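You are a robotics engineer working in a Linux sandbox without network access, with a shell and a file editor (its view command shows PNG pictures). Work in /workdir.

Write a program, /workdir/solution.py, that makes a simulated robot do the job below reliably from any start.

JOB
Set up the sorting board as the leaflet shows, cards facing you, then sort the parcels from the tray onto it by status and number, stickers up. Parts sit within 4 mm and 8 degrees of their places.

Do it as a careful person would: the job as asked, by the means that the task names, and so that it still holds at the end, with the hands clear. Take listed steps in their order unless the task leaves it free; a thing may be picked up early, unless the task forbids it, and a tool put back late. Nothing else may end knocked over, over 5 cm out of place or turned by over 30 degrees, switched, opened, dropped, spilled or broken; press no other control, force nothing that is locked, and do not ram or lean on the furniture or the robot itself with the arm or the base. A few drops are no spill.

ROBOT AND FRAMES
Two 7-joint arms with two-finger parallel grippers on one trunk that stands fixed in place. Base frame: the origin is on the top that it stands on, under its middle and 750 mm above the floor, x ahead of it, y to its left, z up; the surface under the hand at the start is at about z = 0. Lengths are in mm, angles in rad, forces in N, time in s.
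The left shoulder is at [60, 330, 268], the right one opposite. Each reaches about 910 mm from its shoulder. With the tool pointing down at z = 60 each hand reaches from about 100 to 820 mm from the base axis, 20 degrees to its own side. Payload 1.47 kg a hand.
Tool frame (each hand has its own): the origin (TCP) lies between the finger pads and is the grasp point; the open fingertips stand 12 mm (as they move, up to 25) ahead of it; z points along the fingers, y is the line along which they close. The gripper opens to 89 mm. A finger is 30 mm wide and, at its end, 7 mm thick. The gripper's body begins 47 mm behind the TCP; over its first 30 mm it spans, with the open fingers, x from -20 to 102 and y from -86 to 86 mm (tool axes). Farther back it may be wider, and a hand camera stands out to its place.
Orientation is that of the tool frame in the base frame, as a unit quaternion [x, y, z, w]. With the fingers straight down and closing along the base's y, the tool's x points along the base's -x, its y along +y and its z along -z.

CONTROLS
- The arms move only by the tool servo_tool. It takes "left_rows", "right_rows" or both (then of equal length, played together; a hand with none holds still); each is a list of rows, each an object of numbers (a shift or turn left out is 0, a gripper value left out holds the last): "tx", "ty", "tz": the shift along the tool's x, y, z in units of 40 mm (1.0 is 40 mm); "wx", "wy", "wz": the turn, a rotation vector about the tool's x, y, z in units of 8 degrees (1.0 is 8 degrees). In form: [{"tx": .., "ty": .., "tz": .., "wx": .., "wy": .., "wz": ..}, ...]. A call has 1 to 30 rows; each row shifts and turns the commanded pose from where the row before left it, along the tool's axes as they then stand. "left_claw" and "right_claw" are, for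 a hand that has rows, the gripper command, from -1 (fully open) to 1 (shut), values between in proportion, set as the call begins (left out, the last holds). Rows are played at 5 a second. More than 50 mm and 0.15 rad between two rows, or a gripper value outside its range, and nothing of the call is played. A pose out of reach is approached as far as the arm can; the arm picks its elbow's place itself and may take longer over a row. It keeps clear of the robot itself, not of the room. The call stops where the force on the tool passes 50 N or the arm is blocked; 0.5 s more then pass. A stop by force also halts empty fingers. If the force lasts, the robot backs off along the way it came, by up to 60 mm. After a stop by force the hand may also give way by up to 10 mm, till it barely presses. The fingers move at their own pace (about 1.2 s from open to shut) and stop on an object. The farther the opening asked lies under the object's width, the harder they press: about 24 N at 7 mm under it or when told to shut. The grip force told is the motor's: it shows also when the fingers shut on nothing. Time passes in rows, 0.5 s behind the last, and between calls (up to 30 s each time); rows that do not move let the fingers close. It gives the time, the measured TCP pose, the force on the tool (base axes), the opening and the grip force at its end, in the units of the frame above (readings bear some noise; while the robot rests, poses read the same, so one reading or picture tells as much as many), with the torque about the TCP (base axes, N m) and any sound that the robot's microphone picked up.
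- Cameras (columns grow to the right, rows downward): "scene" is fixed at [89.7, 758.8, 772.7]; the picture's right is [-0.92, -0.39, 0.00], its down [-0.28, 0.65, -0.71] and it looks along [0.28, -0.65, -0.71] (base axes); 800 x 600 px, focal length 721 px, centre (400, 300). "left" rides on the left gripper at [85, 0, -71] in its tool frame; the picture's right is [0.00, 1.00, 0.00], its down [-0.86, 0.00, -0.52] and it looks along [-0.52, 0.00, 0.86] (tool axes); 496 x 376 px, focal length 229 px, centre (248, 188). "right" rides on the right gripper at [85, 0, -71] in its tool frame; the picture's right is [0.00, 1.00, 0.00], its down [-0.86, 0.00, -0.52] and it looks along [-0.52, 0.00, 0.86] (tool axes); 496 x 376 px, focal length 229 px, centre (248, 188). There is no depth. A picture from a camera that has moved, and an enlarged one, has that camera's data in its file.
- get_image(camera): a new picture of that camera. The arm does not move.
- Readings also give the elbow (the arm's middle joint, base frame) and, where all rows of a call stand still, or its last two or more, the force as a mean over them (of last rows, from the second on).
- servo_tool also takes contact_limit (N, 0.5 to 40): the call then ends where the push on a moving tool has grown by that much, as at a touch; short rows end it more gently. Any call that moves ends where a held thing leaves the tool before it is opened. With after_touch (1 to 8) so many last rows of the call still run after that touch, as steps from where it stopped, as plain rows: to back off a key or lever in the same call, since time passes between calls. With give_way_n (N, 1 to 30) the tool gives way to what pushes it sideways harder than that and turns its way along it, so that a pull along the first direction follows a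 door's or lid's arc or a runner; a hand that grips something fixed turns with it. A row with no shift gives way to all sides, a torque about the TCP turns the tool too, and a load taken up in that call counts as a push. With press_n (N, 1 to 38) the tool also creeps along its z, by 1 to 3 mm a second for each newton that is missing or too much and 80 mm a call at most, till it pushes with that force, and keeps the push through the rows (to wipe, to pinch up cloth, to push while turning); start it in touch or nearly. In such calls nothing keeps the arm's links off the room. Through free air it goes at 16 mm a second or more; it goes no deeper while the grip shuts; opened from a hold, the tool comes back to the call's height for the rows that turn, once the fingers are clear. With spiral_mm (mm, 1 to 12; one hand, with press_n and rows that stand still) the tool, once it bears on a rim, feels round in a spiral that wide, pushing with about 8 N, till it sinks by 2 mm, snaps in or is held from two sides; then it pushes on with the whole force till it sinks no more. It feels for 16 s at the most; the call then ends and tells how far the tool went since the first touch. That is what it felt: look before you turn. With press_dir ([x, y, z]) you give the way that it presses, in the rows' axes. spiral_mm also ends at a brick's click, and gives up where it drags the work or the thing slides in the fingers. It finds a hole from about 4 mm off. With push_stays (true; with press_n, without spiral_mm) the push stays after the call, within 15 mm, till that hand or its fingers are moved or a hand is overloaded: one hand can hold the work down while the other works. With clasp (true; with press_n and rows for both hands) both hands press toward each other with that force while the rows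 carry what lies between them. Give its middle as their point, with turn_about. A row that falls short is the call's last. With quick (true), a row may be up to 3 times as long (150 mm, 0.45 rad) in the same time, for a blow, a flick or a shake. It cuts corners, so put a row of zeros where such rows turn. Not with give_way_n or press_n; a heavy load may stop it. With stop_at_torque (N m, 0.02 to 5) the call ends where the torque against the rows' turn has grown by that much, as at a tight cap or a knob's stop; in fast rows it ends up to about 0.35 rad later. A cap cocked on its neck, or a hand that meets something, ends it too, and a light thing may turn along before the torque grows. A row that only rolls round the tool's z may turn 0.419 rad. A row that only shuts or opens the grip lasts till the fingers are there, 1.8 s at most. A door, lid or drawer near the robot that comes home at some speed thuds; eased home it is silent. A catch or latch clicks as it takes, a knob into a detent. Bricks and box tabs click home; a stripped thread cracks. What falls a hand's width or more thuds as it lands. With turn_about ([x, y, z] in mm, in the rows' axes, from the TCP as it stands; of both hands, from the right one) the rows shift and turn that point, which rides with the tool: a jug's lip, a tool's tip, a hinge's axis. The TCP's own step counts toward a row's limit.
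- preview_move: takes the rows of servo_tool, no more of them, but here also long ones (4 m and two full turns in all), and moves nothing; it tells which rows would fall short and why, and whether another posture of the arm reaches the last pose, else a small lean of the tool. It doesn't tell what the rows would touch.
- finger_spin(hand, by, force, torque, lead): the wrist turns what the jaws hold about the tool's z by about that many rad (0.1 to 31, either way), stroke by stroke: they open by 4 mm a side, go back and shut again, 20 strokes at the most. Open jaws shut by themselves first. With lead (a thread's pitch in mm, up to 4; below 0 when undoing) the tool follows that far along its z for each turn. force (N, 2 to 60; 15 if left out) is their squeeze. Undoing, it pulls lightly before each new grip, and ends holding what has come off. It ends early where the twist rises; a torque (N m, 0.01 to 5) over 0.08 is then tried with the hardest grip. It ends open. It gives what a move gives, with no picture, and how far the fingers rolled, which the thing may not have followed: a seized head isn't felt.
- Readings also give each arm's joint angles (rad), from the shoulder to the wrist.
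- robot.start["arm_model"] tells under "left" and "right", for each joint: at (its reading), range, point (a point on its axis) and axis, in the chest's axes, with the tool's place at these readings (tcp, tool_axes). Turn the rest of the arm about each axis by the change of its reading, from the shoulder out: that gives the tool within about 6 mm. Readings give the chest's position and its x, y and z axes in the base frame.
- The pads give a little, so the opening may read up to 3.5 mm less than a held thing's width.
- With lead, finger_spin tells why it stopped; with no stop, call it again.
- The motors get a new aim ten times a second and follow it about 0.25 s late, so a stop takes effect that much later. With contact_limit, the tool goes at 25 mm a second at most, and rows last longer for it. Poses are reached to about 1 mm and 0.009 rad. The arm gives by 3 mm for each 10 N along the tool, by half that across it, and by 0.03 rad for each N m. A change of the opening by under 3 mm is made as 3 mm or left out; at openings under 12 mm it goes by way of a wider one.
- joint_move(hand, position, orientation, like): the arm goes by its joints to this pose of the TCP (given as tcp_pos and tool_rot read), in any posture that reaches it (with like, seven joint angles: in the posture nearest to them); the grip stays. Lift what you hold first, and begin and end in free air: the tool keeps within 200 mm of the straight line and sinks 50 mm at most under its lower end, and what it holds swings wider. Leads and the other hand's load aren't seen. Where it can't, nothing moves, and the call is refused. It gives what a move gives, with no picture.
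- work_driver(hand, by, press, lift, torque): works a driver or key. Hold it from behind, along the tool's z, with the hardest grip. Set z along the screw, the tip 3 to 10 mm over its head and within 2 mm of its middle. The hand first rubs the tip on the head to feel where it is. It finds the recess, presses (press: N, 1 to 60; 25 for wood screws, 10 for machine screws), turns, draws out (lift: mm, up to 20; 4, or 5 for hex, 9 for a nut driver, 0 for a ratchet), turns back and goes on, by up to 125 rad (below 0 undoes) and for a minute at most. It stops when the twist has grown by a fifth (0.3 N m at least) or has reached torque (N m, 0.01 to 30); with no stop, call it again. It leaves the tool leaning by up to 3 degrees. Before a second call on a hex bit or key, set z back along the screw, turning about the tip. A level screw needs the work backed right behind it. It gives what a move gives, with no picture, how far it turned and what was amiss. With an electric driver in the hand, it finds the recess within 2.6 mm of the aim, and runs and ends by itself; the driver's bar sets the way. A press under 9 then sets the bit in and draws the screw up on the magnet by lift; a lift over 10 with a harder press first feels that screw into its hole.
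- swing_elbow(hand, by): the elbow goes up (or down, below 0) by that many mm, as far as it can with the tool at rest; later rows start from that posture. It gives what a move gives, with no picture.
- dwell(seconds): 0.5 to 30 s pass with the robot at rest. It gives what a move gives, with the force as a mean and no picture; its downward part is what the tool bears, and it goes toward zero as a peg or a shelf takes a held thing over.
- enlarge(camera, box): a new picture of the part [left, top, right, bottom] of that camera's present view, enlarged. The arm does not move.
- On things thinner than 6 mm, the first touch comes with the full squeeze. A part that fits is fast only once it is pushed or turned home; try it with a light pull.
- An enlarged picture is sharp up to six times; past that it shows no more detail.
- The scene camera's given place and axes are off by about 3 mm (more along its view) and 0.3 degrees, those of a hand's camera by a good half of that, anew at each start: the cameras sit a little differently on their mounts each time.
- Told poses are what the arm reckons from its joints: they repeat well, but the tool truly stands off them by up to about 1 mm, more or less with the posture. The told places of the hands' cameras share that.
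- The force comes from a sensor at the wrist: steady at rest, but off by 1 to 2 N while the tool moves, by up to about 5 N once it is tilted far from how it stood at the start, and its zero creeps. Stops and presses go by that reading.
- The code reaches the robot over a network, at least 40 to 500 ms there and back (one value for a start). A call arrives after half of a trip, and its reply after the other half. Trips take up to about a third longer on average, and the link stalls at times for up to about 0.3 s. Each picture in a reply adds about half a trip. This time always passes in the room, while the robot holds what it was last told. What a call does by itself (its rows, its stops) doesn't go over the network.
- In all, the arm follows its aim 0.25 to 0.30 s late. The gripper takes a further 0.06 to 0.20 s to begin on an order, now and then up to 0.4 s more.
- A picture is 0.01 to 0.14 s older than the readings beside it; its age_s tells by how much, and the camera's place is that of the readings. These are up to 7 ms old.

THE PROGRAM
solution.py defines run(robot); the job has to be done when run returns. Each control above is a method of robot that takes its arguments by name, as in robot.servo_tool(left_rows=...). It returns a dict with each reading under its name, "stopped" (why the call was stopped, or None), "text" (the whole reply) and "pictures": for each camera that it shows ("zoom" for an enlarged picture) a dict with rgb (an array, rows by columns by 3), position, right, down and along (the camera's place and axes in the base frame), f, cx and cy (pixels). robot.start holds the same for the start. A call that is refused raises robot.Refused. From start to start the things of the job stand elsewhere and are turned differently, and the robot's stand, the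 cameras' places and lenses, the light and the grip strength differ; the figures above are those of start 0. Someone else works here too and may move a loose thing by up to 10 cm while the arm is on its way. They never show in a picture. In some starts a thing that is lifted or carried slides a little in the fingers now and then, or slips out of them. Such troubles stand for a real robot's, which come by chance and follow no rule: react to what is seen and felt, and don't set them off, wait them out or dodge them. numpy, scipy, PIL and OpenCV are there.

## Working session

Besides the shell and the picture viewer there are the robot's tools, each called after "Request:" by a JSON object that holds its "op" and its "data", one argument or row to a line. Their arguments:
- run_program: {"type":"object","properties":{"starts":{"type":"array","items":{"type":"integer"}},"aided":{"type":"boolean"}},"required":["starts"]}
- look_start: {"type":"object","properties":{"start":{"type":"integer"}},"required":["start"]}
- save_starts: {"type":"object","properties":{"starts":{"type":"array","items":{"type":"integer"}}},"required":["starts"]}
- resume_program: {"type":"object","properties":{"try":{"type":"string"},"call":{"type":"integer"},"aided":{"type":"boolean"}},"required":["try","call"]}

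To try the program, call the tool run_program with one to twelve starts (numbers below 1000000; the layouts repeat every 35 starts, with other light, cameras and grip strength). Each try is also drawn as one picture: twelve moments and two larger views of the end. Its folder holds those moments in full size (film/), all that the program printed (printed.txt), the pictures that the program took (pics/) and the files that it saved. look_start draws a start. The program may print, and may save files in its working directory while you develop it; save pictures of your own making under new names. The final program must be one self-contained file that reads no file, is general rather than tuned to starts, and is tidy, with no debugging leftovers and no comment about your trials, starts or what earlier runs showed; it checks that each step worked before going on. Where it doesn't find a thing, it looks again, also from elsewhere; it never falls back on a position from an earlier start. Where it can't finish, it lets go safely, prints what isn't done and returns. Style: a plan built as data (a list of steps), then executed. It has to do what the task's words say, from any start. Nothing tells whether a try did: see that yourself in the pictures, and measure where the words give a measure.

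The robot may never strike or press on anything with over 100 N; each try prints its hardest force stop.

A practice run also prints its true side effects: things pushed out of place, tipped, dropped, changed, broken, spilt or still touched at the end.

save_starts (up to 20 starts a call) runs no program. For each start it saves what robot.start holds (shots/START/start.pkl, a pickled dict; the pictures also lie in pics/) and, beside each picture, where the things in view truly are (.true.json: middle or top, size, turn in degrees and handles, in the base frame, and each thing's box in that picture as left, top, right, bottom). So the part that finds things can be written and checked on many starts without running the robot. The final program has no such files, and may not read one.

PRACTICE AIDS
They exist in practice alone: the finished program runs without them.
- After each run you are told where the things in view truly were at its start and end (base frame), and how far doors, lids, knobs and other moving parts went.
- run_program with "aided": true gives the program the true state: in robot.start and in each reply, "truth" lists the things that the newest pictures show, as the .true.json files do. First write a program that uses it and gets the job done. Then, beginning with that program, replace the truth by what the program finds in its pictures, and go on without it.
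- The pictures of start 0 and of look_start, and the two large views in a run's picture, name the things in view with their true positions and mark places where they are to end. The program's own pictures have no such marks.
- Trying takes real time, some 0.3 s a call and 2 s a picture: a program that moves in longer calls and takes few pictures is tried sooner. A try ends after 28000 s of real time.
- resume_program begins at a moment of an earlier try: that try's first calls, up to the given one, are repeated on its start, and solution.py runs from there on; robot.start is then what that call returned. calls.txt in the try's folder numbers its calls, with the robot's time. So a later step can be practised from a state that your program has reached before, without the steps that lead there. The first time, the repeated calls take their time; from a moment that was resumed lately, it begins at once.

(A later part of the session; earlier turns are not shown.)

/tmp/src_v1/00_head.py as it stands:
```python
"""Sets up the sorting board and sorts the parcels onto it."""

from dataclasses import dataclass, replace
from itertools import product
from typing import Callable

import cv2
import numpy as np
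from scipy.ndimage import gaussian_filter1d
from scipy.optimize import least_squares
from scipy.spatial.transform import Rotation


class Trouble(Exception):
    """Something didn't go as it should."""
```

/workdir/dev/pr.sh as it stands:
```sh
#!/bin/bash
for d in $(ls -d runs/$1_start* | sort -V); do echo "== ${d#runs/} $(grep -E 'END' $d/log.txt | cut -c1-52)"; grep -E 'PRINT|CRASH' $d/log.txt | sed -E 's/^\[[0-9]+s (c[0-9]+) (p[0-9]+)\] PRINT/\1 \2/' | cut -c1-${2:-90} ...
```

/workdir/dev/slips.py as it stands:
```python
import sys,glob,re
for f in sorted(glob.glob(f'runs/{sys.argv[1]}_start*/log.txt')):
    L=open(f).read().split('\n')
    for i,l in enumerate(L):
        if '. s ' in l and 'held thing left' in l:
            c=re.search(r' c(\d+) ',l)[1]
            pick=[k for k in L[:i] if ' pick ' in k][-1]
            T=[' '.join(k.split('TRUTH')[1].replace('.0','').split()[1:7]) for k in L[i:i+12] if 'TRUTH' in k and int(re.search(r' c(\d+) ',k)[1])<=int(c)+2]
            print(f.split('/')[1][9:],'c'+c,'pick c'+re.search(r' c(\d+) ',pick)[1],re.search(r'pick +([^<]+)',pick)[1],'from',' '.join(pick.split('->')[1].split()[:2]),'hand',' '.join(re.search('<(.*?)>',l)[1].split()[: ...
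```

Request:
{"op": "run_program", "data": {
  "starts": [7,12,13,14,15,17,18,19,20,21,22,24],
  "aided": true
}}

```text
start 7: the program ran to its end; ended at 1242 s after 838 calls; force stops 0; side effects: none; picture: runs/015_start7/film.png
truly, at the start (base frame, mm): sorting board middle [336.0, -187.0, 16.0], turned -90.0 degrees; short divider middle [264.0, -475.0, 31.0], turned -87.0 degrees; short divider middle [266.0, -509.0, 31.0], turned -87.0 degrees; short divider middle [268.0, -543.0, 31.0], turned -87.0 degrees; short divider middle [270.0, -577.0, 31.0], turned -87.0 degrees; short divider middle [272.0, -611.0, 31.0], turned -87.0 degrees; lane card middle [476.0, -574.0, 43.0], turned -87.0 degrees; lane card middle [432.0, -489.0, 43.0], turned -87.0 degrees; lane card middle [470.0, -486.0, 43.0], turned -87.0 degrees; lane card middle [438.0, -577.0, 43.0], turned -87.0 degrees; small parcel middle [461.0, 93.0, 25.0], turned -91.0 degrees; small parcel middle [249.0, 93.0, 28.0], turned -91.0 degrees; small parcel middle [461.0, 171.0, 25.0], turned -94.0 degrees; small parcel middle [461.0, 327.0, 21.0], turned -93.0 degrees; small parcel middle [355.0, 249.0, 27.0], turned -88.0 degrees; small parcel middle [355.0, 171.0, 24.0], turned -91.0 degrees
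truly, at the end (base frame, mm): sorting board middle [336.0, -187.0, 16.0], turned -90.0 degrees; short divider middle [323.0, 13.0, 37.0], turned -90.0 degrees; short divider middle [322.0, -87.0, 37.0], turned -90.0 degrees; short divider middle [323.0, -187.0, 37.0], turned -90.0 degrees; short divider middle [322.0, -288.0, 37.0], turned -90.0 degrees; short divider middle [323.0, -387.0, 37.0], turned -90.0 degrees; lane card middle [482.0, -38.0, 49.0], turned -90.0 degrees; lane card middle [481.0, -137.0, 49.0], turned -91.0 degrees; lane card middle [480.0, -238.0, 49.0], turned -90.0 degrees; lane card middle [481.0, -337.0, 49.0], turned -90.0 degrees; small parcel middle [409.0, -39.0, 35.0], turned -90.0 degrees; small parcel middle [325.0, -38.0, 32.0], turned -91.0 degrees; small parcel middle [241.0, -38.0, 38.0], turned -90.0 degrees; small parcel middle [409.0, -138.0, 35.0], turned -88.0 degrees; small parcel middle [325.0, -138.0, 31.0], turned -90.0 degrees; small parcel middle [240.0, -138.0, 37.0], turned -89.0 degrees

start 12: the program ran to its end; ended at 1412 s after 868 calls; force stops 0; side effects: none; picture: runs/015_start12/film.png
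truly, at the start (base frame, mm): sorting board middle [371.0, 2.0, 16.0], turned -91.0 degrees; short divider middle [315.0, -279.0, 31.0], turned -89.0 degrees; short divider middle [316.0, -313.0, 31.0], turned -89.0 degrees; short divider middle [316.0, -347.0, 31.0], turned -89.0 degrees; short divider middle [317.0, -381.0, 31.0], turned -89.0 degrees; short divider middle [317.0, -415.0, 31.0], turned -89.0 degrees; lane card middle [522.0, -388.0, 43.0], turned -89.0 degrees; lane card middle [482.0, -300.0, 43.0], turned -89.0 degrees; lane card middle [520.0, -300.0, 43.0], turned -89.0 degrees; lane card middle [484.0, -388.0, 43.0], turned -89.0 degrees; small parcel middle [461.0, 293.0, 25.0], turned -91.0 degrees; small parcel middle [249.0, 449.0, 22.0], turned -86.0 degrees; small parcel middle [249.0, 293.0, 28.0], turned -91.0 degrees; small parcel middle [476.0, 374.0, 25.0], turned -80.0 degrees; small parcel middle [461.0, 527.0, 21.0], turned -93.0 degrees; small parcel middle [355.0, 449.0, 27.0], turned -88.0 degrees
truly, at the end (base frame, mm): sorting board middle [371.0, 2.0, 16.0], turned -91.0 degrees; short divider middle [362.0, 203.0, 37.0], turned -91.0 degrees; short divider middle [359.0, 103.0, 37.0], turned 89.0 degrees; short divider middle [359.0, 3.0, 37.0], turned -91.0 degrees; short divider middle [356.0, -98.0, 37.0], turned -91.0 degrees; short divider middle [356.0, -198.0, 37.0], turned -91.0 degrees; lane card middle [520.0, 149.0, 49.0], turned -91.0 degrees; lane card middle [518.0, 49.0, 49.0], turned -91.0 degrees; lane card middle [516.0, -50.0, 49.0], turned -91.0 degrees; lane card middle [513.0, -150.0, 49.0], turned -91.0 degrees; small parcel middle [447.0, 151.0, 35.0], turned -91.0 degrees; small parcel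 middle [363.0, 152.0, 32.0], turned -92.0 degrees; small parcel middle [279.0, 153.0, 38.0], turned -91.0 degrees; small parcel middle [446.0, 51.0, 35.0], turned -91.0 degrees; small parcel middle [361.0, 53.0, 31.0], turned -91.0 degrees; small parcel middle [278.0, 55.0, 37.0], turned -91.0 degrees

start 13: the program ran to its end; ended at 1051 s after 686 calls; force stops 0; side effects: none; picture: runs/015_start13/film.png
truly, at the start (base frame, mm): sorting board middle [321.0, 57.0, 16.0], turned -90.0 degrees; short divider middle [308.0, -207.0, 31.0], turned -87.0 degrees; short divider middle [310.0, -241.0, 31.0], turned -87.0 degrees; short divider middle [311.0, -275.0, 31.0], turned -87.0 degrees; short divider middle [313.0, -309.0, 31.0], turned -87.0 degrees; short divider middle [315.0, -343.0, 31.0], turned -87.0 degrees; lane card middle [518.0, -309.0, 43.0], turned -87.0 degrees; lane card middle [476.0, -223.0, 43.0], turned -87.0 degrees; lane card middle [514.0, -222.0, 43.0], turned -87.0 degrees; lane card middle [480.0, -311.0, 43.0], turned -87.0 degrees; small parcel middle [461.0, 343.0, 25.0], turned -91.0 degrees; small parcel middle [249.0, 499.0, 22.0], turned -86.0 degrees; small parcel middle [249.0, 343.0, 28.0], turned -91.0 degrees; small parcel middle [461.0, 421.0, 25.0], turned -94.0 degrees; small parcel middle [461.0, 577.0, 21.0], turned -93.0 degrees; small parcel middle [355.0, 499.0, 27.0], turned -88.0 degrees
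truly, at the end (base frame, mm): sorting board middle [321.0, 57.0, 16.0], turned -90.0 degrees; short divider middle [310.0, 257.0, 37.0], turned -90.0 degrees; short divider middle [307.0, 157.0, 37.0], turned -90.0 degrees; short divider middle [307.0, 57.0, 37.0], turned -91.0 degrees; short divider middle [306.0, -43.0, 37.0], turned -91.0 degrees; short divider middle [306.0, -143.0, 37.0], turned -90.0 degrees; lane card middle [467.0, 205.0, 49.0], turned -91.0 degrees; lane card middle [467.0, 106.0, 49.0], turned -91.0 degrees; lane card middle [466.0, 6.0, 49.0], turned -91.0 degrees; lane card middle [466.0, -95.0, 49.0], turned -90.0 degrees; small parcel middle [396.0, 206.0, 35.0], turned -91.0 degrees; small parcel middle [312.0, 207.0, 32.0], turned -92.0 degrees; small parcel middle [227.0, 206.0, 38.0], turned -91.0 degrees; small parcel middle [394.0, 105.0, 35.0], turned -88.0 degrees; small parcel middle [309.0, 107.0, 31.0], turned -90.0 degrees; small parcel middle [226.0, 106.0, 37.0], turned -90.0 degrees

start 14: the program ran to its end; ended at 695 s after 466 calls; force stops 0; side effects: none; picture: runs/015_start14/film.png
truly, at the start (base frame, mm): sorting board middle [326.0, -186.0, 16.0], turned -91.0 degrees; short divider middle [282.0, -456.0, 31.0], turned -91.0 degrees; short divider middle [281.0, -490.0, 31.0], turned -91.0 degrees; short divider middle [281.0, -524.0, 31.0], turned -91.0 degrees; short divider middle [280.0, -558.0, 31.0], turned -91.0 degrees; short divider middle [280.0, -592.0, 31.0], turned -91.0 degrees; lane card middle [485.0, -570.0, 43.0], turned -91.0 degrees; lane card middle [448.0, -482.0, 43.0], turned -91.0 degrees; lane card middle [486.0, -482.0, 43.0], turned -91.0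 degrees; lane card middle [447.0, -570.0, 43.0], turned -91.0 degrees; small parcel middle [461.0, 93.0, 25.0], turned -91.0 degrees; small parcel middle [249.0, 249.0, 22.0], turned -86.0 degrees; small parcel middle [249.0, 93.0, 28.0], turned -91.0 degrees; small parcel middle [564.0, 221.0, 21.0], turned -151.0 degrees; small parcel middle [461.0, 327.0, 21.0], turned -93.0 degrees; small parcel middle [355.0, 249.0, 27.0], turned -88.0 degrees
truly, at the end (base frame, mm): sorting board middle [326.0, -186.0, 16.0], turned -91.0 degrees; short divider middle [317.0, 15.0, 37.0], turned 89.0 degrees; short divider middle [316.0, -86.0, 37.0], turned 89.0 degrees; short divider middle [300.0, -328.0, 37.0], turned -15.0 degrees; short divider middle [313.0, -185.0, 37.0], turned 89.0 degrees; short divider middle [279.0, -597.0, 38.0], turned -89.0 degrees; lane card middle [485.0, -571.0, 43.0], turned -90.0 degrees; lane card middle [447.0, -483.0, 43.0], turned -90.0 degrees; lane card middle [485.0, -483.0, 43.0], turned -90.0 degrees; lane card middle [447.0, -571.0, 43.0], turned -90.0 degrees; small parcel middle [461.0, 93.0, 25.0], turned -91.0 degrees; small parcel middle [249.0, 249.0, 22.0], turned -86.0 degrees; small parcel middle [249.0, 93.0, 28.0], turned -91.0 degrees; small parcel middle [564.0, 221.0, 21.0], turned -151.0 degrees; small parcel middle [461.0, 327.0, 21.0], turned -93.0 degrees; small parcel middle [355.0, 249.0, 27.0], turned -88.0 degrees

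start 15: the program ran to its end; ended at 1350 s after 898 calls; force stops 0; side effects: none; picture: runs/015_start15/film.png
truly, at the start (base frame, mm): sorting board middle [369.0, -94.0, 16.0], turned -90.0 degrees; short divider middle [299.0, -364.0, 31.0], turned -89.0 degrees; short divider middle [299.0, -398.0, 31.0], turned -89.0 degrees; short divider middle [300.0, -432.0, 31.0], turned -89.0 degrees; short divider middle [301.0, -466.0, 31.0], turned -89.0 degrees; short divider middle [302.0, -500.0, 31.0], turned -89.0 degrees; lane card middle [506.0, -472.0, 43.0], turned -89.0 degrees; lane card middle [466.0, -385.0, 43.0], turned -89.0 degrees; lane card middle [504.0, -384.0, 43.0], turned -89.0 degrees; lane card middle [468.0, -472.0, 43.0], turned -89.0 degrees; small parcel middle [461.0, 193.0, 25.0], turned -91.0 degrees; small parcel middle [249.0, 349.0, 22.0], turned -86.0 degrees; small parcel middle [249.0, 193.0, 28.0], turned -91.0 degrees; small parcel middle [461.0, 271.0, 25.0], turned -94.0 degrees; small parcel middle [461.0, 427.0, 21.0], turned -93.0 degrees; small parcel middle [355.0, 349.0, 27.0], turned -88.0 degrees
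truly, at the end (base frame, mm): sorting board middle [369.0, -94.0, 16.0], turned -90.0 degrees; short divider middle [355.0, 106.0, 37.0], turned -90.0 degrees; short divider middle [355.0, 7.0, 37.0], turned -90.0 degrees; short divider middle [355.0, -94.0, 37.0], turned -90.0 degrees; short divider middle [355.0, -194.0, 37.0], turned -90.0 degrees; short divider middle [356.0, -294.0, 37.0], turned -90.0 degrees; lane card middle [513.0, 58.0, 49.0], turned -90.0 degrees; lane card middle [514.0, -44.0, 49.0], turned -90.0 degrees; lane card middle [514.0, -144.0, 49.0], turned -91.0 degrees; lane card middle [514.0, -244.0, 49.0], turned -90.0 degrees; small parcel middle [441.0, 55.0, 35.0], turned -90.0 degrees; small parcel middle [357.0, 55.0, 32.0], turned -90.0 degrees; small parcel middle [274.0, 55.0, 38.0], turned -90.0 degrees; small parcel middle [442.0, -44.0, 35.0], turned -90.0 degrees; small parcel middle [357.0, -44.0, 31.0], turned -90.0 degrees; small parcel middle [273.0, -44.0, 37.0], turned -90.0 degrees

start 17: the program ran to its end; ended at 1119 s after 696 calls; force stops 0; side effects: none; picture: runs/015_start17/film.png
truly, at the start (base frame, mm): sorting board middle [358.0, 59.0, 16.0], turned -92.0 degrees; short divider middle [326.0, -214.0, 31.0], turned -93.0 degrees; short divider middle [325.0, -248.0, 31.0], turned -93.0 degrees; short divider middle [323.0, -282.0, 31.0], turned -93.0 degrees; short divider middle [321.0, -316.0, 31.0], turned -93.0 degrees; short divider middle [319.0, -350.0, 31.0], turned -93.0 degrees; lane card middle [525.0, -337.0, 43.0], turned -93.0 degrees; lane card middle [492.0, -247.0, 43.0], turned -93.0 degrees; lane card middle [530.0, -249.0, 43.0], turned -93.0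 degrees; lane card middle [487.0, -335.0, 43.0], turned -93.0 degrees; small parcel middle [461.0, 343.0, 25.0], turned -91.0 degrees; small parcel middle [249.0, 499.0, 22.0], turned -86.0 degrees; small parcel middle [249.0, 343.0, 28.0], turned -91.0 degrees; small parcel middle [461.0, 421.0, 25.0], turned -94.0 degrees; small parcel middle [461.0, 577.0, 21.0], turned -93.0 degrees; small parcel middle [355.0, 499.0, 27.0], turned -88.0 degrees
truly, at the end (base frame, mm): sorting board middle [358.0, 59.0, 16.0], turned -92.0 degrees; short divider middle [353.0, 258.0, 37.0], turned 88.0 degrees; short divider middle [349.0, 158.0, 37.0], turned 88.0 degrees; short divider middle [346.0, 60.0, 37.0], turned 88.0 degrees; short divider middle [342.0, -41.0, 37.0], turned 88.0 degrees; short divider middle [338.0, -141.0, 37.0], turned 88.0 degrees; lane card middle [509.0, 203.0, 49.0], turned -92.0 degrees; lane card middle [505.0, 104.0, 49.0], turned -92.0 degrees; lane card middle [501.0, 4.0, 49.0], turned -92.0 degrees; lane card middle [497.0, -95.0, 49.0], turned -92.0 degrees; small parcel middle [436.0, 207.0, 35.0], turned -92.0 degrees; small parcel middle [353.0, 210.0, 32.0], turned -92.0 degrees; small parcel middle [268.0, 213.0, 38.0], turned -92.0 degrees; small parcel middle [432.0, 107.0, 35.0], turned -92.0 degrees; small parcel middle [348.0, 110.0, 31.0], turned -92.0 degrees; small parcel middle [263.0, 112.0, 37.0], turned -92.0 degrees

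start 18: the program ran to its end; ended at 1009 s after 709 calls; force stops 0; side effects: none; picture: runs/015_start18/film.png
truly, at the start (base frame, mm): sorting board middle [374.0, -98.0, 16.0], turned -92.0 degrees; short divider middle [287.0, -373.0, 31.0], turned -88.0 degrees; short divider middle [288.0, -407.0, 31.0], turned -88.0 degrees; short divider middle [289.0, -441.0, 31.0], turned -88.0 degrees; short divider middle [290.0, -475.0, 31.0], turned -88.0 degrees; short divider middle [291.0, -509.0, 31.0], turned -88.0 degrees; lane card middle [495.0, -479.0, 43.0], turned -88.0 degrees; lane card middle [455.0, -392.0, 43.0], turned -88.0 degrees; lane card middle [493.0, -391.0, 43.0], turned -88.0 degrees; lane card middle [457.0, -480.0, 43.0], turned -88.0 degrees; small parcel middle [461.0, 193.0, 25.0], turned -91.0 degrees; small parcel middle [249.0, 349.0, 22.0], turned -86.0 degrees; small parcel middle [249.0, 193.0, 28.0], turned -91.0 degrees; small parcel middle [461.0, 271.0, 25.0], turned -94.0 degrees; small parcel middle [461.0, 427.0, 21.0], turned -93.0 degrees; small parcel middle [355.0, 349.0, 27.0], turned -88.0 degrees
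truly, at the end (base frame, mm): sorting board middle [374.0, -98.0, 16.0], turned -92.0 degrees; short divider middle [368.0, 102.0, 37.0], turned -92.0 degrees; short divider middle [366.0, 2.0, 37.0], turned -92.0 degrees; short divider middle [360.0, -99.0, 37.0], turned -92.0 degrees; short divider middle [355.0, -198.0, 37.0], turned -92.0 degrees; short divider middle [353.0, -298.0, 37.0], turned -92.0 degrees; lane card middle [525.0, 45.0, 49.0], turned -92.0 degrees; lane card middle [521.0, -52.0, 49.0], turned -92.0 degrees; lane card middle [517.0, -155.0, 49.0], turned -92.0 degrees; lane card middle [513.0, -255.0, 49.0], turned -92.0 degrees; small parcel middle [452.0, 50.0, 35.0], turned -92.0 degrees; small parcel middle [369.0, 53.0, 32.0], turned -92.0 degrees; small parcel middle [284.0, 56.0, 38.0], turned -93.0 degrees; small parcel middle [448.0, -50.0, 35.0], turned -92.0 degrees; small parcel middle [364.0, -47.0, 31.0], turned -92.0 degrees; small parcel middle [281.0, -43.0, 37.0], turned -92.0 degrees

start 19: the program ran to its end; ended at 1086 s after 728 calls; force stops 0; side effects: none; picture: runs/015_start19/film.png
truly, at the start (base frame, mm): sorting board middle [319.0, -91.0, 16.0], turned -93.0 degrees; short divider middle [278.0, -376.0, 31.0], turned -87.0 degrees; short divider middle [280.0, -409.0, 31.0], turned -87.0 degrees; short divider middle [281.0, -443.0, 31.0], turned -87.0 degrees; short divider middle [283.0, -477.0, 31.0], turned -87.0 degrees; short divider middle [284.0, -511.0, 31.0], turned -87.0 degrees; lane card middle [488.0, -478.0, 43.0], turned -87.0 degrees; lane card middle [446.0, -392.0, 43.0], turned -87.0 degrees; lane card middle [484.0, -390.0, 43.0], turned -87.0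 degrees; lane card middle [450.0, -480.0, 43.0], turned -87.0 degrees; small parcel middle [461.0, 193.0, 25.0], turned -91.0 degrees; small parcel middle [249.0, 349.0, 22.0], turned -86.0 degrees; small parcel middle [249.0, 193.0, 28.0], turned -91.0 degrees; small parcel middle [461.0, 271.0, 25.0], turned -94.0 degrees; small parcel middle [461.0, 427.0, 21.0], turned -93.0 degrees; small parcel middle [355.0, 349.0, 27.0], turned -88.0 degrees
truly, at the end (base frame, mm): sorting board middle [319.0, -91.0, 16.0], turned -93.0 degrees; short divider middle [318.0, 109.0, 37.0], turned -94.0 degrees; short divider middle [311.0, 9.0, 37.0], turned 87.0 degrees; short divider middle [307.0, -90.0, 37.0], turned -93.0 degrees; short divider middle [301.0, -191.0, 37.0], turned -93.0 degrees; short divider middle [295.0, -290.0, 37.0], turned -93.0 degrees; lane card middle [472.0, 50.0, 49.0], turned -93.0 degrees; lane card middle [467.0, -49.0, 49.0], turned -93.0 degrees; lane card middle [462.0, -150.0, 49.0], turned -93.0 degrees; lane card middle [456.0, -249.0, 49.0], turned -93.0 degrees; small parcel middle [401.0, 55.0, 35.0], turned -93.0 degrees; small parcel middle [317.0, 59.0, 32.0], turned -94.0 degrees; small parcel middle [233.0, 65.0, 38.0], turned -94.0 degrees; small parcel middle [394.0, -45.0, 35.0], turned -93.0 degrees; small parcel middle [311.0, -40.0, 31.0], turned -94.0 degrees; small parcel middle [227.0, -35.0, 37.0], turned -93.0 degrees

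start 20: the program ran to its end; ended at 1441 s after 847 calls; force stops 0; side effects: none; picture: runs/015_start20/film.png
truly, at the start (base frame, mm): sorting board middle [366.0, -190.0, 16.0], turned -90.0 degrees; short divider middle [270.0, -467.0, 31.0], turned -87.0 degrees; short divider middle [271.0, -501.0, 31.0], turned -87.0 degrees; short divider middle [273.0, -535.0, 31.0], turned -87.0 degrees; short divider middle [274.0, -569.0, 31.0], turned -87.0 degrees; short divider middle [276.0, -603.0, 31.0], turned -87.0 degrees; lane card middle [480.0, -569.0, 43.0], turned -87.0 degrees; lane card middle [438.0, -483.0, 43.0], turned -87.0 degrees; lane card middle [476.0, -481.0, 43.0], turned -87.0 degrees; lane card middle [442.0, -571.0, 43.0], turned -87.0 degrees; small parcel middle [461.0, 93.0, 25.0], turned -91.0 degrees; small parcel middle [249.0, 249.0, 22.0], turned -86.0 degrees; small parcel middle [249.0, 93.0, 28.0], turned -91.0 degrees; small parcel middle [461.0, 171.0, 25.0], turned -94.0 degrees; small parcel middle [461.0, 327.0, 21.0], turned -93.0 degrees; small parcel middle [355.0, 249.0, 27.0], turned -88.0 degrees
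truly, at the end (base frame, mm): sorting board middle [366.0, -190.0, 16.0], turned -90.0 degrees; short divider middle [353.0, 11.0, 37.0], turned 90.0 degrees; short divider middle [355.0, -90.0, 37.0], turned -90.0 degrees; short divider middle [353.0, -190.0, 37.0], turned -91.0 degrees; short divider middle [352.0, -290.0, 37.0], turned -90.0 degrees; short divider middle [351.0, -390.0, 37.0], turned -90.0 degrees; lane card middle [512.0, -41.0, 49.0], turned -91.0 degrees; lane card middle [512.0, -141.0, 49.0], turned -90.0 degrees; lane card middle [511.0, -242.0, 49.0], turned -91.0 degrees; lane card middle [510.0, -341.0, 49.0], turned -90.0 degrees; small parcel middle [440.0, -42.0, 35.0], turned -90.0 degrees; small parcel middle [356.0, -40.0, 32.0], turned -91.0 degrees; small parcel middle [272.0, -40.0, 38.0], turned -91.0 degrees; small parcel middle [439.0, -141.0, 35.0], turned -90.0 degrees; small parcel middle [355.0, -140.0, 31.0], turned -90.0 degrees; small parcel middle [271.0, -139.0, 37.0], turned -90.0 degrees

start 21: the program ran to its end; ended at 1317 s after 783 calls; force stops 0; side effects: none; picture: runs/015_start21/film.png
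truly, at the start (base frame, mm): sorting board middle [355.0, -50.0, 16.0], turned -92.0 degrees; short divider middle [313.0, -319.0, 31.0], turned -89.0 degrees; short divider middle [314.0, -353.0, 31.0], turned -89.0 degrees; short divider middle [314.0, -387.0, 31.0], turned -89.0 degrees; short divider middle [315.0, -421.0, 31.0], turned -89.0 degrees; short divider middle [315.0, -455.0, 31.0], turned -89.0 degrees; lane card middle [520.0, -428.0, 43.0], turned -89.0 degrees; lane card middle [481.0, -341.0, 43.0], turned -89.0 degrees; lane card middle [519.0, -340.0, 43.0], turned -89.0 degrees; lane card middle [482.0, -429.0, 43.0], turned -89.0 degrees; small parcel middle [461.0, 243.0, 25.0], turned -91.0 degrees; small parcel middle [249.0, 399.0, 22.0], turned -86.0 degrees; small parcel middle [249.0, 243.0, 28.0], turned -91.0 degrees; small parcel middle [461.0, 321.0, 25.0], turned -94.0 degrees; small parcel middle [461.0, 477.0, 21.0], turned -93.0 degrees; small parcel middle [355.0, 399.0, 27.0], turned -88.0 degrees
truly, at the end (base frame, mm): sorting board middle [355.0, -50.0, 16.0], turned -92.0 degrees; short divider middle [348.0, 151.0, 37.0], turned 89.0 degrees; short divider middle [344.0, 51.0, 37.0], turned -91.0 degrees; short divider middle [342.0, -50.0, 37.0], turned -91.0 degrees; short divider middle [339.0, -150.0, 37.0], turned -91.0 degrees; short divider middle [336.0, -249.0, 37.0], turned -91.0 degrees; lane card middle [505.0, 95.0, 49.0], turned -92.0 degrees; lane card middle [502.0, -4.0, 49.0], turned -92.0 degrees; lane card middle [499.0, -103.0, 49.0], turned -92.0 degrees; lane card middle [496.0, -203.0, 49.0], turned -92.0 degrees; small parcel middle [432.0, 98.0, 35.0], turned -92.0 degrees; small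 parcel middle [348.0, 99.0, 32.0], turned -93.0 degrees; small parcel middle [264.0, 102.0, 38.0], turned -92.0 degrees; small parcel middle [430.0, -3.0, 35.0], turned -90.0 degrees; small parcel middle [345.0, 0.0, 31.0], turned -91.0 degrees; small parcel middle [261.0, 1.0, 37.0], turned -90.0 degrees

start 22: the program ran to its end; ended at 1163 s after 695 calls; force stops 0; side effects: none; picture: runs/015_start22/film.png
truly, at the start (base frame, mm): sorting board middle [332.0, 5.0, 16.0], turned -92.0 degrees; short divider middle [320.0, -267.0, 31.0], turned -86.0 degrees; short divider middle [322.0, -301.0, 31.0], turned -86.0 degrees; short divider middle [324.0, -335.0, 31.0], turned -86.0 degrees; short divider middle [326.0, -369.0, 31.0], turned -86.0 degrees; short divider middle [329.0, -403.0, 31.0], turned -86.0 degrees; lane card middle [532.0, -365.0, 43.0], turned -86.0 degrees; lane card middle [488.0, -280.0, 43.0], turned -86.0 degrees; lane card middle [526.0, -277.0, 43.0], turned -86.0 degrees; lane card middle [494.0, -368.0, 43.0], turned -86.0 degrees; small parcel middle [461.0, 293.0, 25.0], turned -91.0 degrees; small parcel middle [249.0, 449.0, 22.0], turned -86.0 degrees; small parcel middle [249.0, 293.0, 28.0], turned -91.0 degrees; small parcel middle [461.0, 371.0, 25.0], turned -94.0 degrees; small parcel middle [461.0, 527.0, 21.0], turned -93.0 degrees; small parcel middle [355.0, 449.0, 27.0], turned -88.0 degrees
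truly, at the end (base frame, mm): sorting board middle [332.0, 5.0, 16.0], turned -92.0 degrees; short divider middle [325.0, 206.0, 37.0], turned -92.0 degrees; short divider middle [323.0, 106.0, 37.0], turned -92.0 degrees; short divider middle [320.0, 5.0, 37.0], turned -92.0 degrees; short divider middle [316.0, -95.0, 37.0], turned -92.0 degrees; short divider middle [314.0, -194.0, 37.0], turned -92.0 degrees; lane card middle [482.0, 151.0, 49.0], turned -92.0 degrees; lane card middle [479.0, 50.0, 49.0], turned -92.0 degrees; lane card middle [476.0, -49.0, 49.0], turned -92.0 degrees; lane card middle [472.0, -149.0, 49.0], turned -92.0 degrees; small parcel middle [409.0, 154.0, 35.0], turned -92.0 degrees; small parcel middle [326.0, 156.0, 32.0], turned -92.0 degrees; small parcel middle [241.0, 158.0, 38.0], turned -92.0 degrees; small parcel middle [406.0, 54.0, 35.0], turned -92.0 degrees; small parcel middle [322.0, 55.0, 31.0], turned -92.0 degrees; small parcel middle [239.0, 59.0, 37.0], turned -92.0 degrees

start 24: the program ran to its end; ended at 528 s after 374 calls; force stops 0; side effects: none; picture: runs/015_start24/film.png
truly, at the start (base frame, mm): sorting board middle [335.0, -194.0, 16.0], turned -92.0 degrees; short divider middle [271.0, -475.0, 31.0], turned -85.0 degrees; short divider middle [274.0, -508.0, 31.0], turned -85.0 degrees; short divider middle [276.0, -542.0, 31.0], turned -85.0 degrees; short divider middle [279.0, -576.0, 31.0], turned -85.0 degrees; short divider middle [282.0, -610.0, 31.0], turned -85.0 degrees; lane card middle [485.0, -568.0, 43.0], turned -85.0 degrees; lane card middle [439.0, -484.0, 43.0], turned -85.0 degrees; lane card middle [477.0, -481.0, 43.0], turned -85.0 degrees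; lane card middle [447.0, -572.0, 43.0], turned -85.0 degrees; small parcel middle [461.0, 93.0, 25.0], turned -91.0 degrees; small parcel middle [249.0, 249.0, 22.0], turned -86.0 degrees; small parcel middle [249.0, 93.0, 28.0], turned -91.0 degrees; small parcel middle [461.0, 171.0, 25.0], turned -94.0 degrees; small parcel middle [461.0, 327.0, 21.0], turned -93.0 degrees; small parcel middle [355.0, 249.0, 27.0], turned -88.0 degrees
truly, at the end (base frame, mm): sorting board middle [335.0, -194.0, 16.0], turned -92.0 degrees; short divider middle [269.0, -475.0, 31.0], turned -85.0 degrees; short divider middle [274.0, -509.0, 31.0], turned -85.0 degrees; short divider middle [276.0, -543.0, 31.0], turned -85.0 degrees; short divider middle [279.0, -577.0, 31.0], turned -85.0 degrees; short divider middle [282.0, -611.0, 31.0], turned -85.0 degrees; lane card middle [485.0, -569.0, 43.0], turned -85.0 degrees; lane card middle [439.0, -484.0, 43.0], turned -85.0 degrees; lane card middle [477.0, -481.0, 43.0], turned -85.0 degrees; lane card middle [447.0, -572.0, 43.0], turned -85.0 degrees; small parcel middle [474.0, 109.0, 25.0], turned -91.0 degrees; small parcel middle [249.0, 249.0, 22.0], turned -86.0 degrees; small parcel middle [256.0, 99.0, 28.0], turned -84.0 degrees; small parcel middle [461.0, 171.0, 25.0], turned -94.0 degrees; small parcel middle [461.0, 327.0, 21.0], turned -93.0 degrees; small parcel middle [355.0, 249.0, 27.0], turned -88.0 degrees
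```

```bash
cd /workdir && dev/pr.sh 015 && python3 dev/slips.py 015; wc -l dev/src/*.py
```

```text
== 015_start7 [1242s c837 p313] END real 1670.74 cpu 115.61 04:14:
c150 p52 divider 2: it doesn't sit in its place
c238 p79 divider 3: the divider doesn't go down into its place
c332 p113 yellow card: the yellow card isn't where it was
c837 p313 Done.
== 015_start12 [1412s c868 p328] END real 1804.04 cpu 107.72 04:14:
c63 p20 divider 1: stopped in row 5 (right hand): the held thing left the tool; the comman
c111 p36 divider 1: it doesn't sit in its place
c144 p48 divider 1: it doesn't sit in its place
c204 p69 divider 2: it doesn't sit in its place
c406 p140 red card: the red card isn't where it was
c649 p222 green parcel 2: stopped in row 5 (left hand): the held thing left the tool; the 
c668 p229 green parcel 2: stopped in row 6 (left hand): the held thing left the tool; the 
c868 p328 Done.
== 015_start13 [1051s c686 p262] END real 1424.88 cpu 102.51 04:14:
c686 p262 Done.
== 015_start14 [695s c466 p151] END real 996.94 cpu 51.16 04:14:08 
c133 p48 divider 3: stopped in row 13 (right hand): the held thing left the tool; the comm
c225 p79 divider 4: the divider doesn't go down into its place
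c284 p97 divider 4: the divider doesn't go down into its place
c343 p115 divider 4: the divider doesn't go down into its place
c402 p133 divider 4: the divider doesn't go down into its place
c461 p151 divider 4: the divider doesn't go down into its place
c466 p151 Not done: divider 4, divider 5, yellow card, blue card, green card, red card, ye
== 015_start15 [1350s c898 p395] END real 1780.04 cpu 126.03 04:14:
c200 p67 yellow card: the yellow card isn't where it was
c303 p108 red card: the red card isn't where it was
c442 p172 yellow parcel 3: no yellow parcel 3 is to be seen
c495 p206 yellow parcel 3: no yellow parcel 3 is to be seen
c548 p240 yellow parcel 3: no yellow parcel 3 is to be seen
c898 p395 Done.
== 015_start17 [1119s c696 p269] END real 1520.88 cpu 102.34 04:14:
c696 p269 Done.
== 015_start18 [1009s c709 p264] END real 1415.01 cpu 100.11 04:14:
c709 p264 Done.
== 015_start19 [1086s c728 p277] END real 1479.60 cpu 100.54 04:14:
c103 p34 divider 2: it doesn't sit in its place
c312 p106 red card: the red card isn't where it was
c728 p277 Done.
== 015_start20 [1441s c847 p316] END real 1873.04 cpu 114.12 04:14:
c663 p230 divider 1: it doesn't sit in its place
c706 p251 divider 1: it doesn't sit in its place
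c757 p274 divider 1: it doesn't sit in its place
c800 p295 divider 1: it doesn't sit in its place
c843 p316 divider 1: it doesn't sit in its place
c847 p316 Not done: divider 1
== 015_start21 [1317s c783 p290] END real 1684.82 cpu 101.22 04:14:
c103 p31 divider 1: the divider doesn't go down into its place
c483 p157 blue parcel 2: stopped in row 6 (left hand): the held thing left the tool; the c
c584 p191 green parcel 2: stopped in row 6 (left hand): the held thing left the tool; the 
c783 p290 Done.
== 015_start22 [1163s c695 p267] END real 1523.58 cpu 99.81 04:14:3
c274 p92 red card: the red card isn't where it was
c695 p267 Done.
== 015_start24 [528s c374 p115] END real 780.23 cpu 40.41 04:14:54 
c123 p43 divider 1: the divider doesn't go down into its place
c184 p61 divider 1: the divider doesn't go down into its place
c245 p79 divider 1: the divider doesn't go down into its place
c306 p97 divider 1: the divider doesn't go down into its place
c369 p115 divider 1: the divider doesn't go down into its place
c374 p115 Not done: divider 1, divider 2, divider 3, divider 4, divider 5, yellow card, bl
12 c61 pick c60 divider  from <314.2 -279.6 hand 368.0 -279.1 141.0 0.8 row 5  ['divider 320 -277 31 -89 7']
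12 c646 pick c645 green parcel 2  from <353.9 527.1 hand 353.1 527.4 108.8 -6.3 row 5  []
12 c666 pick c665 green parcel 2  from <353.4 527.7 hand 354.0 527.3 138.8 -9.1 row 6  []
14 c131 pick c129 divider  from <280.3 -523.6 hand 302.9 -340.2 141.2 -83.8 row 13  ['divider 299 -329 37 -15 0']
21 c480 pick c479 blue parcel 2  from <460.8 475.7 hand 460.4 475.8 120.5 -4.7 row 6  ['parcel 459 475 21 -97 0']
21 c581 pick c580 green parcel 2  from <354.8 475.3 hand 354.8 475.0 128.0 -6.2 row 6  []
   16 dev/src/00_head.py
   21 dev/src/05_const.py
   49 dev/src/10_geom.py
  263 dev/src/20_view.py
   57 dev/src/30_board.py
  202 dev/src/40_parts.py
  143 dev/src/50_arm.py
  301 dev/src/60_job.py
 1052 total
```

```bash
cd /workdir && cat dev/src/00_head.py dev/src/05_const.py dev/src/10_geom.py dev/src/20_view.py
```

```text
"""Sets up the sorting board and sorts the parcels onto it."""

from dataclasses import dataclass, replace
from functools import lru_cache
from itertools import product
from typing import Callable

import cv2
import numpy as np
from scipy.ndimage import gaussian_filter1d
from scipy.optimize import least_squares
from scipy.spatial.transform import Rotation


class Trouble(Exception):
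    """Something didn't go as it should."""


# ---------------------------------------------------------------- the kit (mm)

# The board's frame lies under its middle, with x toward the card rail.
BOARD_HALF = (160.0, 215.0)
MAT_Z = 14.3
BOX = (77.0, 59.0)
ROW_X = (72.0, -12.0, -96.0)
LANE_Y = (150.0, 50.0, -50.0, -150.0)
DIVIDER_X, DIVIDER_Y = -12.8, (200.0, 100.0, 0.0, -100.0, -200.0)
CARD_X = 145.0
RAIL_Z = 32.0
RACK_Z = 8.0
TRAY_Z = 3.0
STICKER = (23.1, 38.2)
STICKER_TO_END, LABEL_TO_END = 17.7, 3.7
HUES = {"yellow": 47, "blue": 215, "green": 135, "red": 0}
DIGITS = (((0.3, 0.2), (0.62, 0.0), (0.5, 1.0)),
          ((0.1, 0.25), (0.4, 0.0), (0.8, 0.05), (0.92, 0.3), (0.0, 1.0), (1.0, 0.98)),
          ((0.15, 0.05), (0.9, 0.0), (0.5, 0.42), (0.95, 0.65), (0.65, 0.98), (0.0, 0.95)))

# ---------------------------------------------------------------- poses

def frame(x=0.0, y=0.0, z=0.0, yaw=0.0, pitch=0.0, roll=0.0):
    """A pose as a 4 x 4 matrix, from mm and degrees."""
    pose = np.eye(4)
    pose[:3, :3] = Rotation.from_euler("ZYX", [yaw, pitch, roll], degrees=True).as_matrix()
    pose[:3, 3] = x, y, z
    return pose


def inverse(pose):
    return np.linalg.inv(pose)


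def apply(pose, points):
    return np.asarray(points, float) @ pose[:3, :3].T + pose[:3, 3]


def yaw_of(pose):
    """The heading of a pose, taken from its y axis so that pitch leaves it alone."""
    return np.degrees(np.arctan2(-pose[0, 1], pose[1, 1]))


def tilt_of(pose):
    return np.degrees(np.arccos(np.clip(pose[2, 2], -1, 1)))


def wrap(degrees):
    return (degrees + 180) % 360 - 180


def gap(a, b):
    """How far two poses lie apart: mm and degrees."""
    turn = Rotation.from_matrix(a[:3, :3].T @ b[:3, :3]).magnitude()
    return np.linalg.norm(a[:3, 3] - b[:3, 3]), np.degrees(turn)


def at_height(pose, z):
    return frame(z=z - pose[2, 3]) @ pose


def upright(pose):
    return frame(*pose[:3, 3], yaw=yaw_of(pose))


def grid(xs, ys, z=0.0):
    return np.stack(np.broadcast_arrays(np.asarray(xs)[:, None], np.asarray(ys)[None, :], z), -1)


# ---------------------------------------------------------------- pictures

@dataclass(eq=False)
class View:
    """A picture with the pose (axes right, down, along) and the lens of its camera."""
    rgb: np.ndarray
    pose: np.ndarray
    f: float
    centre: np.ndarray

    @classmethod
    def of(cls, picture, mount=np.eye(4)):
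        pose = frame(*picture["position"])
        axes = np.column_stack([picture["right"], picture["down"], picture["along"]])
        pose[:3, :3] = Rotation.from_matrix(axes).as_matrix()
        rgb = np.asarray(picture["rgb"], np.float32)
        return cls(rgb, pose @ mount, picture["f"], np.array([picture["cx"], picture["cy"]]))

    @property
    def origin(self):
        return self.pose[:3, 3]

    def project(self, points):
        local = apply(inverse(self.pose), points)
        return self.centre + self.f * local[..., :2] / np.maximum(local[..., 2:], 1.0)

    def sample(self, points):
        """The colours seen toward these points; NaN outside the picture."""
        pixels = np.clip(self.project(points) - 0.5, -99, 9999).astype(np.float32)
        flat = pixels.reshape(len(pixels), -1, 2)
        colours = cv2.remap(self.rgb, flat, None, cv2.INTER_LINEAR, borderValue=(np.nan,) * 3)
        return colours.reshape(*pixels.shape[:-1], 3)

    def cast(self, points, plane):
        """Where the lines of sight through these points meet the xy plane of a pose."""
        rays = np.asarray(points) - self.origin
        return self.origin + rays * ((plane[:3, 3] - self.origin) @ plane[:3, 2] / (rays @ plane[:3, 2]))[..., None]


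class Chart:
    """A view redrawn to scale on the xy plane of a pose: rows run along x, columns along y."""

    def __init__(self, view, plane, half_x, half_y, pitch):
        self.plane, self.pitch, self.corner = plane, pitch, -np.array([half_x, half_y], float)
        points = grid(np.arange(-half_x, half_x + 1e-6, pitch), np.arange(-half_y, half_y + 1e-6, pitch))
        colours = view.sample(apply(plane, points))
        self.seen = np.isfinite(colours[..., 0])
        self.rgb = np.nan_to_num(colours)

    def pose_at(self, row, column, yaw=0.0):
        return self.plane @ frame(*(self.corner + self.pitch * np.array([row, column])), yaw=yaw)

    def blobs(self, mask, least_area):
        """Each patch of a mask as a rectangle: pose (x lengthwise), length, width, how full it is."""
        for contour in cv2.findContours(mask.astype(np.uint8), cv2.RETR_LIST, cv2.CHAIN_APPROX_SIMPLE)[0]:
            if -cv2.contourArea(contour, oriented=True) * self.pitch ** 2 < least_area:
                continue
            corners = cv2.boxPoints(cv2.minAreaRect(contour))[:, ::-1]
            short, long = sorted((corners[1] - corners[0], corners[2] - corners[1]), key=np.linalg.norm)
            length, width = np.linalg.norm(long), np.linalg.norm(short)
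            pose = self.pose_at(*corners.mean(0), np.degrees(np.arctan2(long[1], long[0])))
            full = cv2.contourArea(cv2.convexHull(contour)) / (length * width)
            yield pose, (length + 1) * self.pitch, (width + 1) * self.pitch, full

    def rectangles(self, level, lengths, widths, fullness):
        """The rectangles of a size within these bounds in which a level stands above its surroundings."""
        level = np.log(cv2.GaussianBlur(level, (0, 0), 0.7) + 12)
        groups = []
        for threshold in np.arange(level.min() + 0.05, level.max(), 0.07):
            for pose, length, width, full in self.blobs(level > threshold, 0.4 * lengths[0] * widths[0]):
                if lengths[0] < length < lengths[1] and widths[0] < width < widths[1] and full > fullness:
                    group = next((g for g in groups if gap(g[0], pose)[0] < 15), None)
                    if group is None:
                        groups.append([pose])
                    else:
                        group.append(pose)
        return [group[len(group) // 2] for group in groups]


def paleness(rgb):
    """High on white and pastel, low on dark or strong colours."""
    return rgb.min(-1)


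def greyness(rgb):
    """High on black and white alike, low on cardboard."""
    return 255 * (rgb[..., 2] + 8) / (rgb[..., 0] + 8)


def tint(rgb, colour):
    """How strongly this colour shows; 0 on greys and on other hues."""
    plane = (rgb @ np.exp(2j * np.pi / 3 * np.arange(3))) * np.exp(-1j * np.radians(HUES[colour]))
    return np.maximum(plane.real - np.abs(plane.imag), 0)


def purity(rgb, colour):
    """The same, whatever the light."""
    return tint(rgb, colour) / (rgb.max(-1) + 1)


def digit_scores(ink, width, height, stroke):
    """How well a 1, a 2 and a 3 of this size in pixels match somewhere in a chart of ink."""
    page = np.ascontiguousarray(ink[::-1, ::-1], np.float32)
    size = np.array([width + 2.2 * stroke, height + 2 * stroke]).astype(int)
    scores = np.zeros(len(DIGITS))
    for (index, digit), wide, tall, slant in product(enumerate(DIGITS), (0.85, 1.1), (0.92, 1.04), (-0.1, 0, 0.1)):
        points = (np.array(digit) - 0.5) @ [[width * wide, 0], [height * slant, height * tall]] + size / 2
        stencil = np.zeros(size[::-1], np.float32)
        cv2.polylines(stencil, [np.round(points).astype(np.int32)], False, 1.0, stroke)
        stencil = cv2.GaussianBlur(stencil, (0, 0), stroke / 4)
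        scores[index] = max(scores[index], cv2.matchTemplate(page, stencil, cv2.TM_CCOEFF_NORMED).max())
    return scores


@dataclass
class Lines:
    """Short pieces of straight line on a thing: middles, directions across and along."""
    points: np.ndarray
    across: np.ndarray
    along: np.ndarray

    @classmethod
    def rectangle(cls, length, width, spacing, margin):
        """The outline of a rectangle, with the cross directions pointing outward."""
        pieces = []
        for (out, side, half, span), sign in product(((0, 1, length / 2, width), (1, 0, width / 2, length)), (-1, 1)):
            across, along = sign * np.eye(3)[out], np.eye(3)[side]
            end = max(span / 2 - margin, 0.5)
            pieces += [(across * half + along * at, across, along)
                       for at in np.linspace(-end, end, max(3, int(2 * end / spacing) + 1))]
        return cls(*map(np.array, zip(*pieces)))

    @classmethod
    def join(cls, many):
        return cls(*(np.concatenate(arrays) for arrays in zip(*((m.points, m.across, m.along) for m in many))))

    def moved(self, pose):
        return Lines(apply(pose, self.points), self.across @ pose[:3, :3].T, self.along @ pose[:3, :3].T)

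    def per_side(self):
        """How many pieces face toward +x, -x, +y and -y."""
        return (self.across @ np.array([[1, -1, 0, 0], [0, 0, 1, -1], [0, 0, 0, 0]]) > 0.7).sum(0)

    def __getitem__(self, chosen):
        return Lines(self.points[chosen], self.across[chosen], self.along[chosen])

    def __len__(self):
        return len(self.points)


@dataclass
class Sighting:
    """Pieces of line on a thing, and the lines of sight along which a camera saw them."""
    lines: Lines
    camera: np.ndarray
    rays: np.ndarray

    def misses(self, pose, mount=np.eye(4)):
        """By how many mm each line of sight passes its line, were the thing at this pose."""
        camera = inverse(pose) @ self.camera @ mount
        normals = np.cross(self.rays @ camera[:3, :3].T, self.lines.along)
        return ((self.lines.points - camera[:3, 3]) * normals).sum(1) / np.linalg.norm(normals, axis=1)

    def agreeing(self, pose, within):
        good = np.abs(self.misses(pose)) < within
        return Sighting(self.lines[good], self.camera, self.rays[good])


PROBE_STEP = 0.1


@dataclass
class Marks:
    """Lines on a thing, the score by which they are recognised, and the length of each piece."""
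    lines: Lines
    score: Callable
    run: float

    def moved(self, pose, every=1):
        return replace(self, lines=self.lines[::every].moved(pose))

    def probe(self, view, pose, reach):
        """Searches across each piece, up to `reach` mm along x and y, for the place that scores best."""
        reaches = np.abs(self.lines.across[:, :2]) @ np.broadcast_to(reach, 2)
        offsets = np.arange(-reaches.max() - 3, reaches.max() + 3.01, PROBE_STEP)
        placed = self.lines.moved(pose)
        across = placed.points[:, None] + offsets[:, None] * placed.across[:, None]
        strips = across[:, :, None] + np.linspace(-0.5, 0.5, 7)[:, None] * self.run * placed.along[:, None, None]
        scores = np.nan_to_num(self.score(view.sample(strips).mean(2)), nan=-1)
        scores[np.abs(offsets) > reaches[:, None]] = -1
        rows, best = np.arange(len(self.lines)), scores.argmax(1)
        before, peak, after = (scores[rows, best + shift] for shift in (-1, 0, 1))
        found = (peak > 0) & (before > -1) & (after > -1)
        fraction = 0.5 * (after - before) / (2 * peak - before - after + 1e-9)
        points = across[rows, best] + PROBE_STEP * fraction[:, None] * placed.across
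        return Sighting(self.lines[found], view.pose, apply(inverse(view.pose), points[found]))


def smoothed(profiles, mm, order=0):
    return gaussian_filter1d(profiles, mm / PROBE_STEP, axis=1, order=order, truncate=3) / PROBE_STEP ** order


def beside(profiles, mm):
    return np.roll(profiles, -round(mm / PROBE_STEP), axis=1)


def white_line(colours):
    level = smoothed(np.log(colours.mean(-1) + 5), 0.5)
    before, after = beside(level, -2.5), beside(level, 2.5)
    height = level - (before + after) / 2
    return np.where(np.abs(before - after) < 0.7 * height, height - 0.1, -0.5)


def falling(level_of, least):
    """Scores the edge where a level falls off outward, by at least this share of itself."""
    def score(colours):
        level = smoothed(level_of(colours), 0.2)
        inside, outside = beside(level, -1.0), beside(level, 1.0)
        slope = np.linalg.norm(smoothed(colours, 0.2, order=1), axis=-1) * (smoothed(level, 0.2, order=1) < 0)
        return slope * (inside - outside) * (inside - outside > least * (inside + 10))
    return score


def panel_edge(colour):
    """Scores the edge where a pale panel first gives way to a border of this colour."""
    def score(colours):
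        pale, pure = smoothed(paleness(colours), 0.3), smoothed(purity(colours, colour), 0.3)
        on_panel = beside(pale, -1.0) > 0.82 * np.fmax.accumulate(pale, axis=1)
        at_border = beside(pure, 1.0) > 1.15 * beside(np.fmax.accumulate(pure, axis=1), -1.0)
        return falling(paleness, 0.15)(colours) * on_panel * at_border
    return score


def fit(view, pose, many_marks, reaches, slack):
    """The pose at which a view shows these marks, and the sightings that bear it out.

    The slack says how freely x, y, z, yaw, pitch and roll may differ from the pose expected.
    """
    slack, change = np.asarray(slack, float), np.zeros(6)

    def changed(by):
        return pose @ frame(*(by * slack))

    def errors(by):
        return np.concatenate([sighting.misses(changed(by)) for sighting in sightings] + [0.1 * by])

    for reach in reaches:
        sightings = [marks.probe(view, changed(change), reach) for marks in many_marks]
        for loss in ("soft_l1", "cauchy"):
            change = least_squares(errors, change, loss=loss, f_scale=0.3, max_nfev=25, xtol=1e-3, ftol=1e-4).x
    return changed(change), [sighting.agreeing(changed(change), 0.6) for sighting in sightings]


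def support(sightings):
    """How many pieces of line that face toward +x, -x, +y and -y were seen."""
    return sum(sighting.lines.per_side() for sighting in sightings)


def best_fit(view, poses, many_marks, reaches, slack):
    """Of the fits that start at these poses, the one that is best borne out."""
    fits = [fit(view, pose, many_marks, reaches, slack) for pose in poses]
    return max(fits, key=lambda result: np.sqrt(support(result[1])).sum())
```

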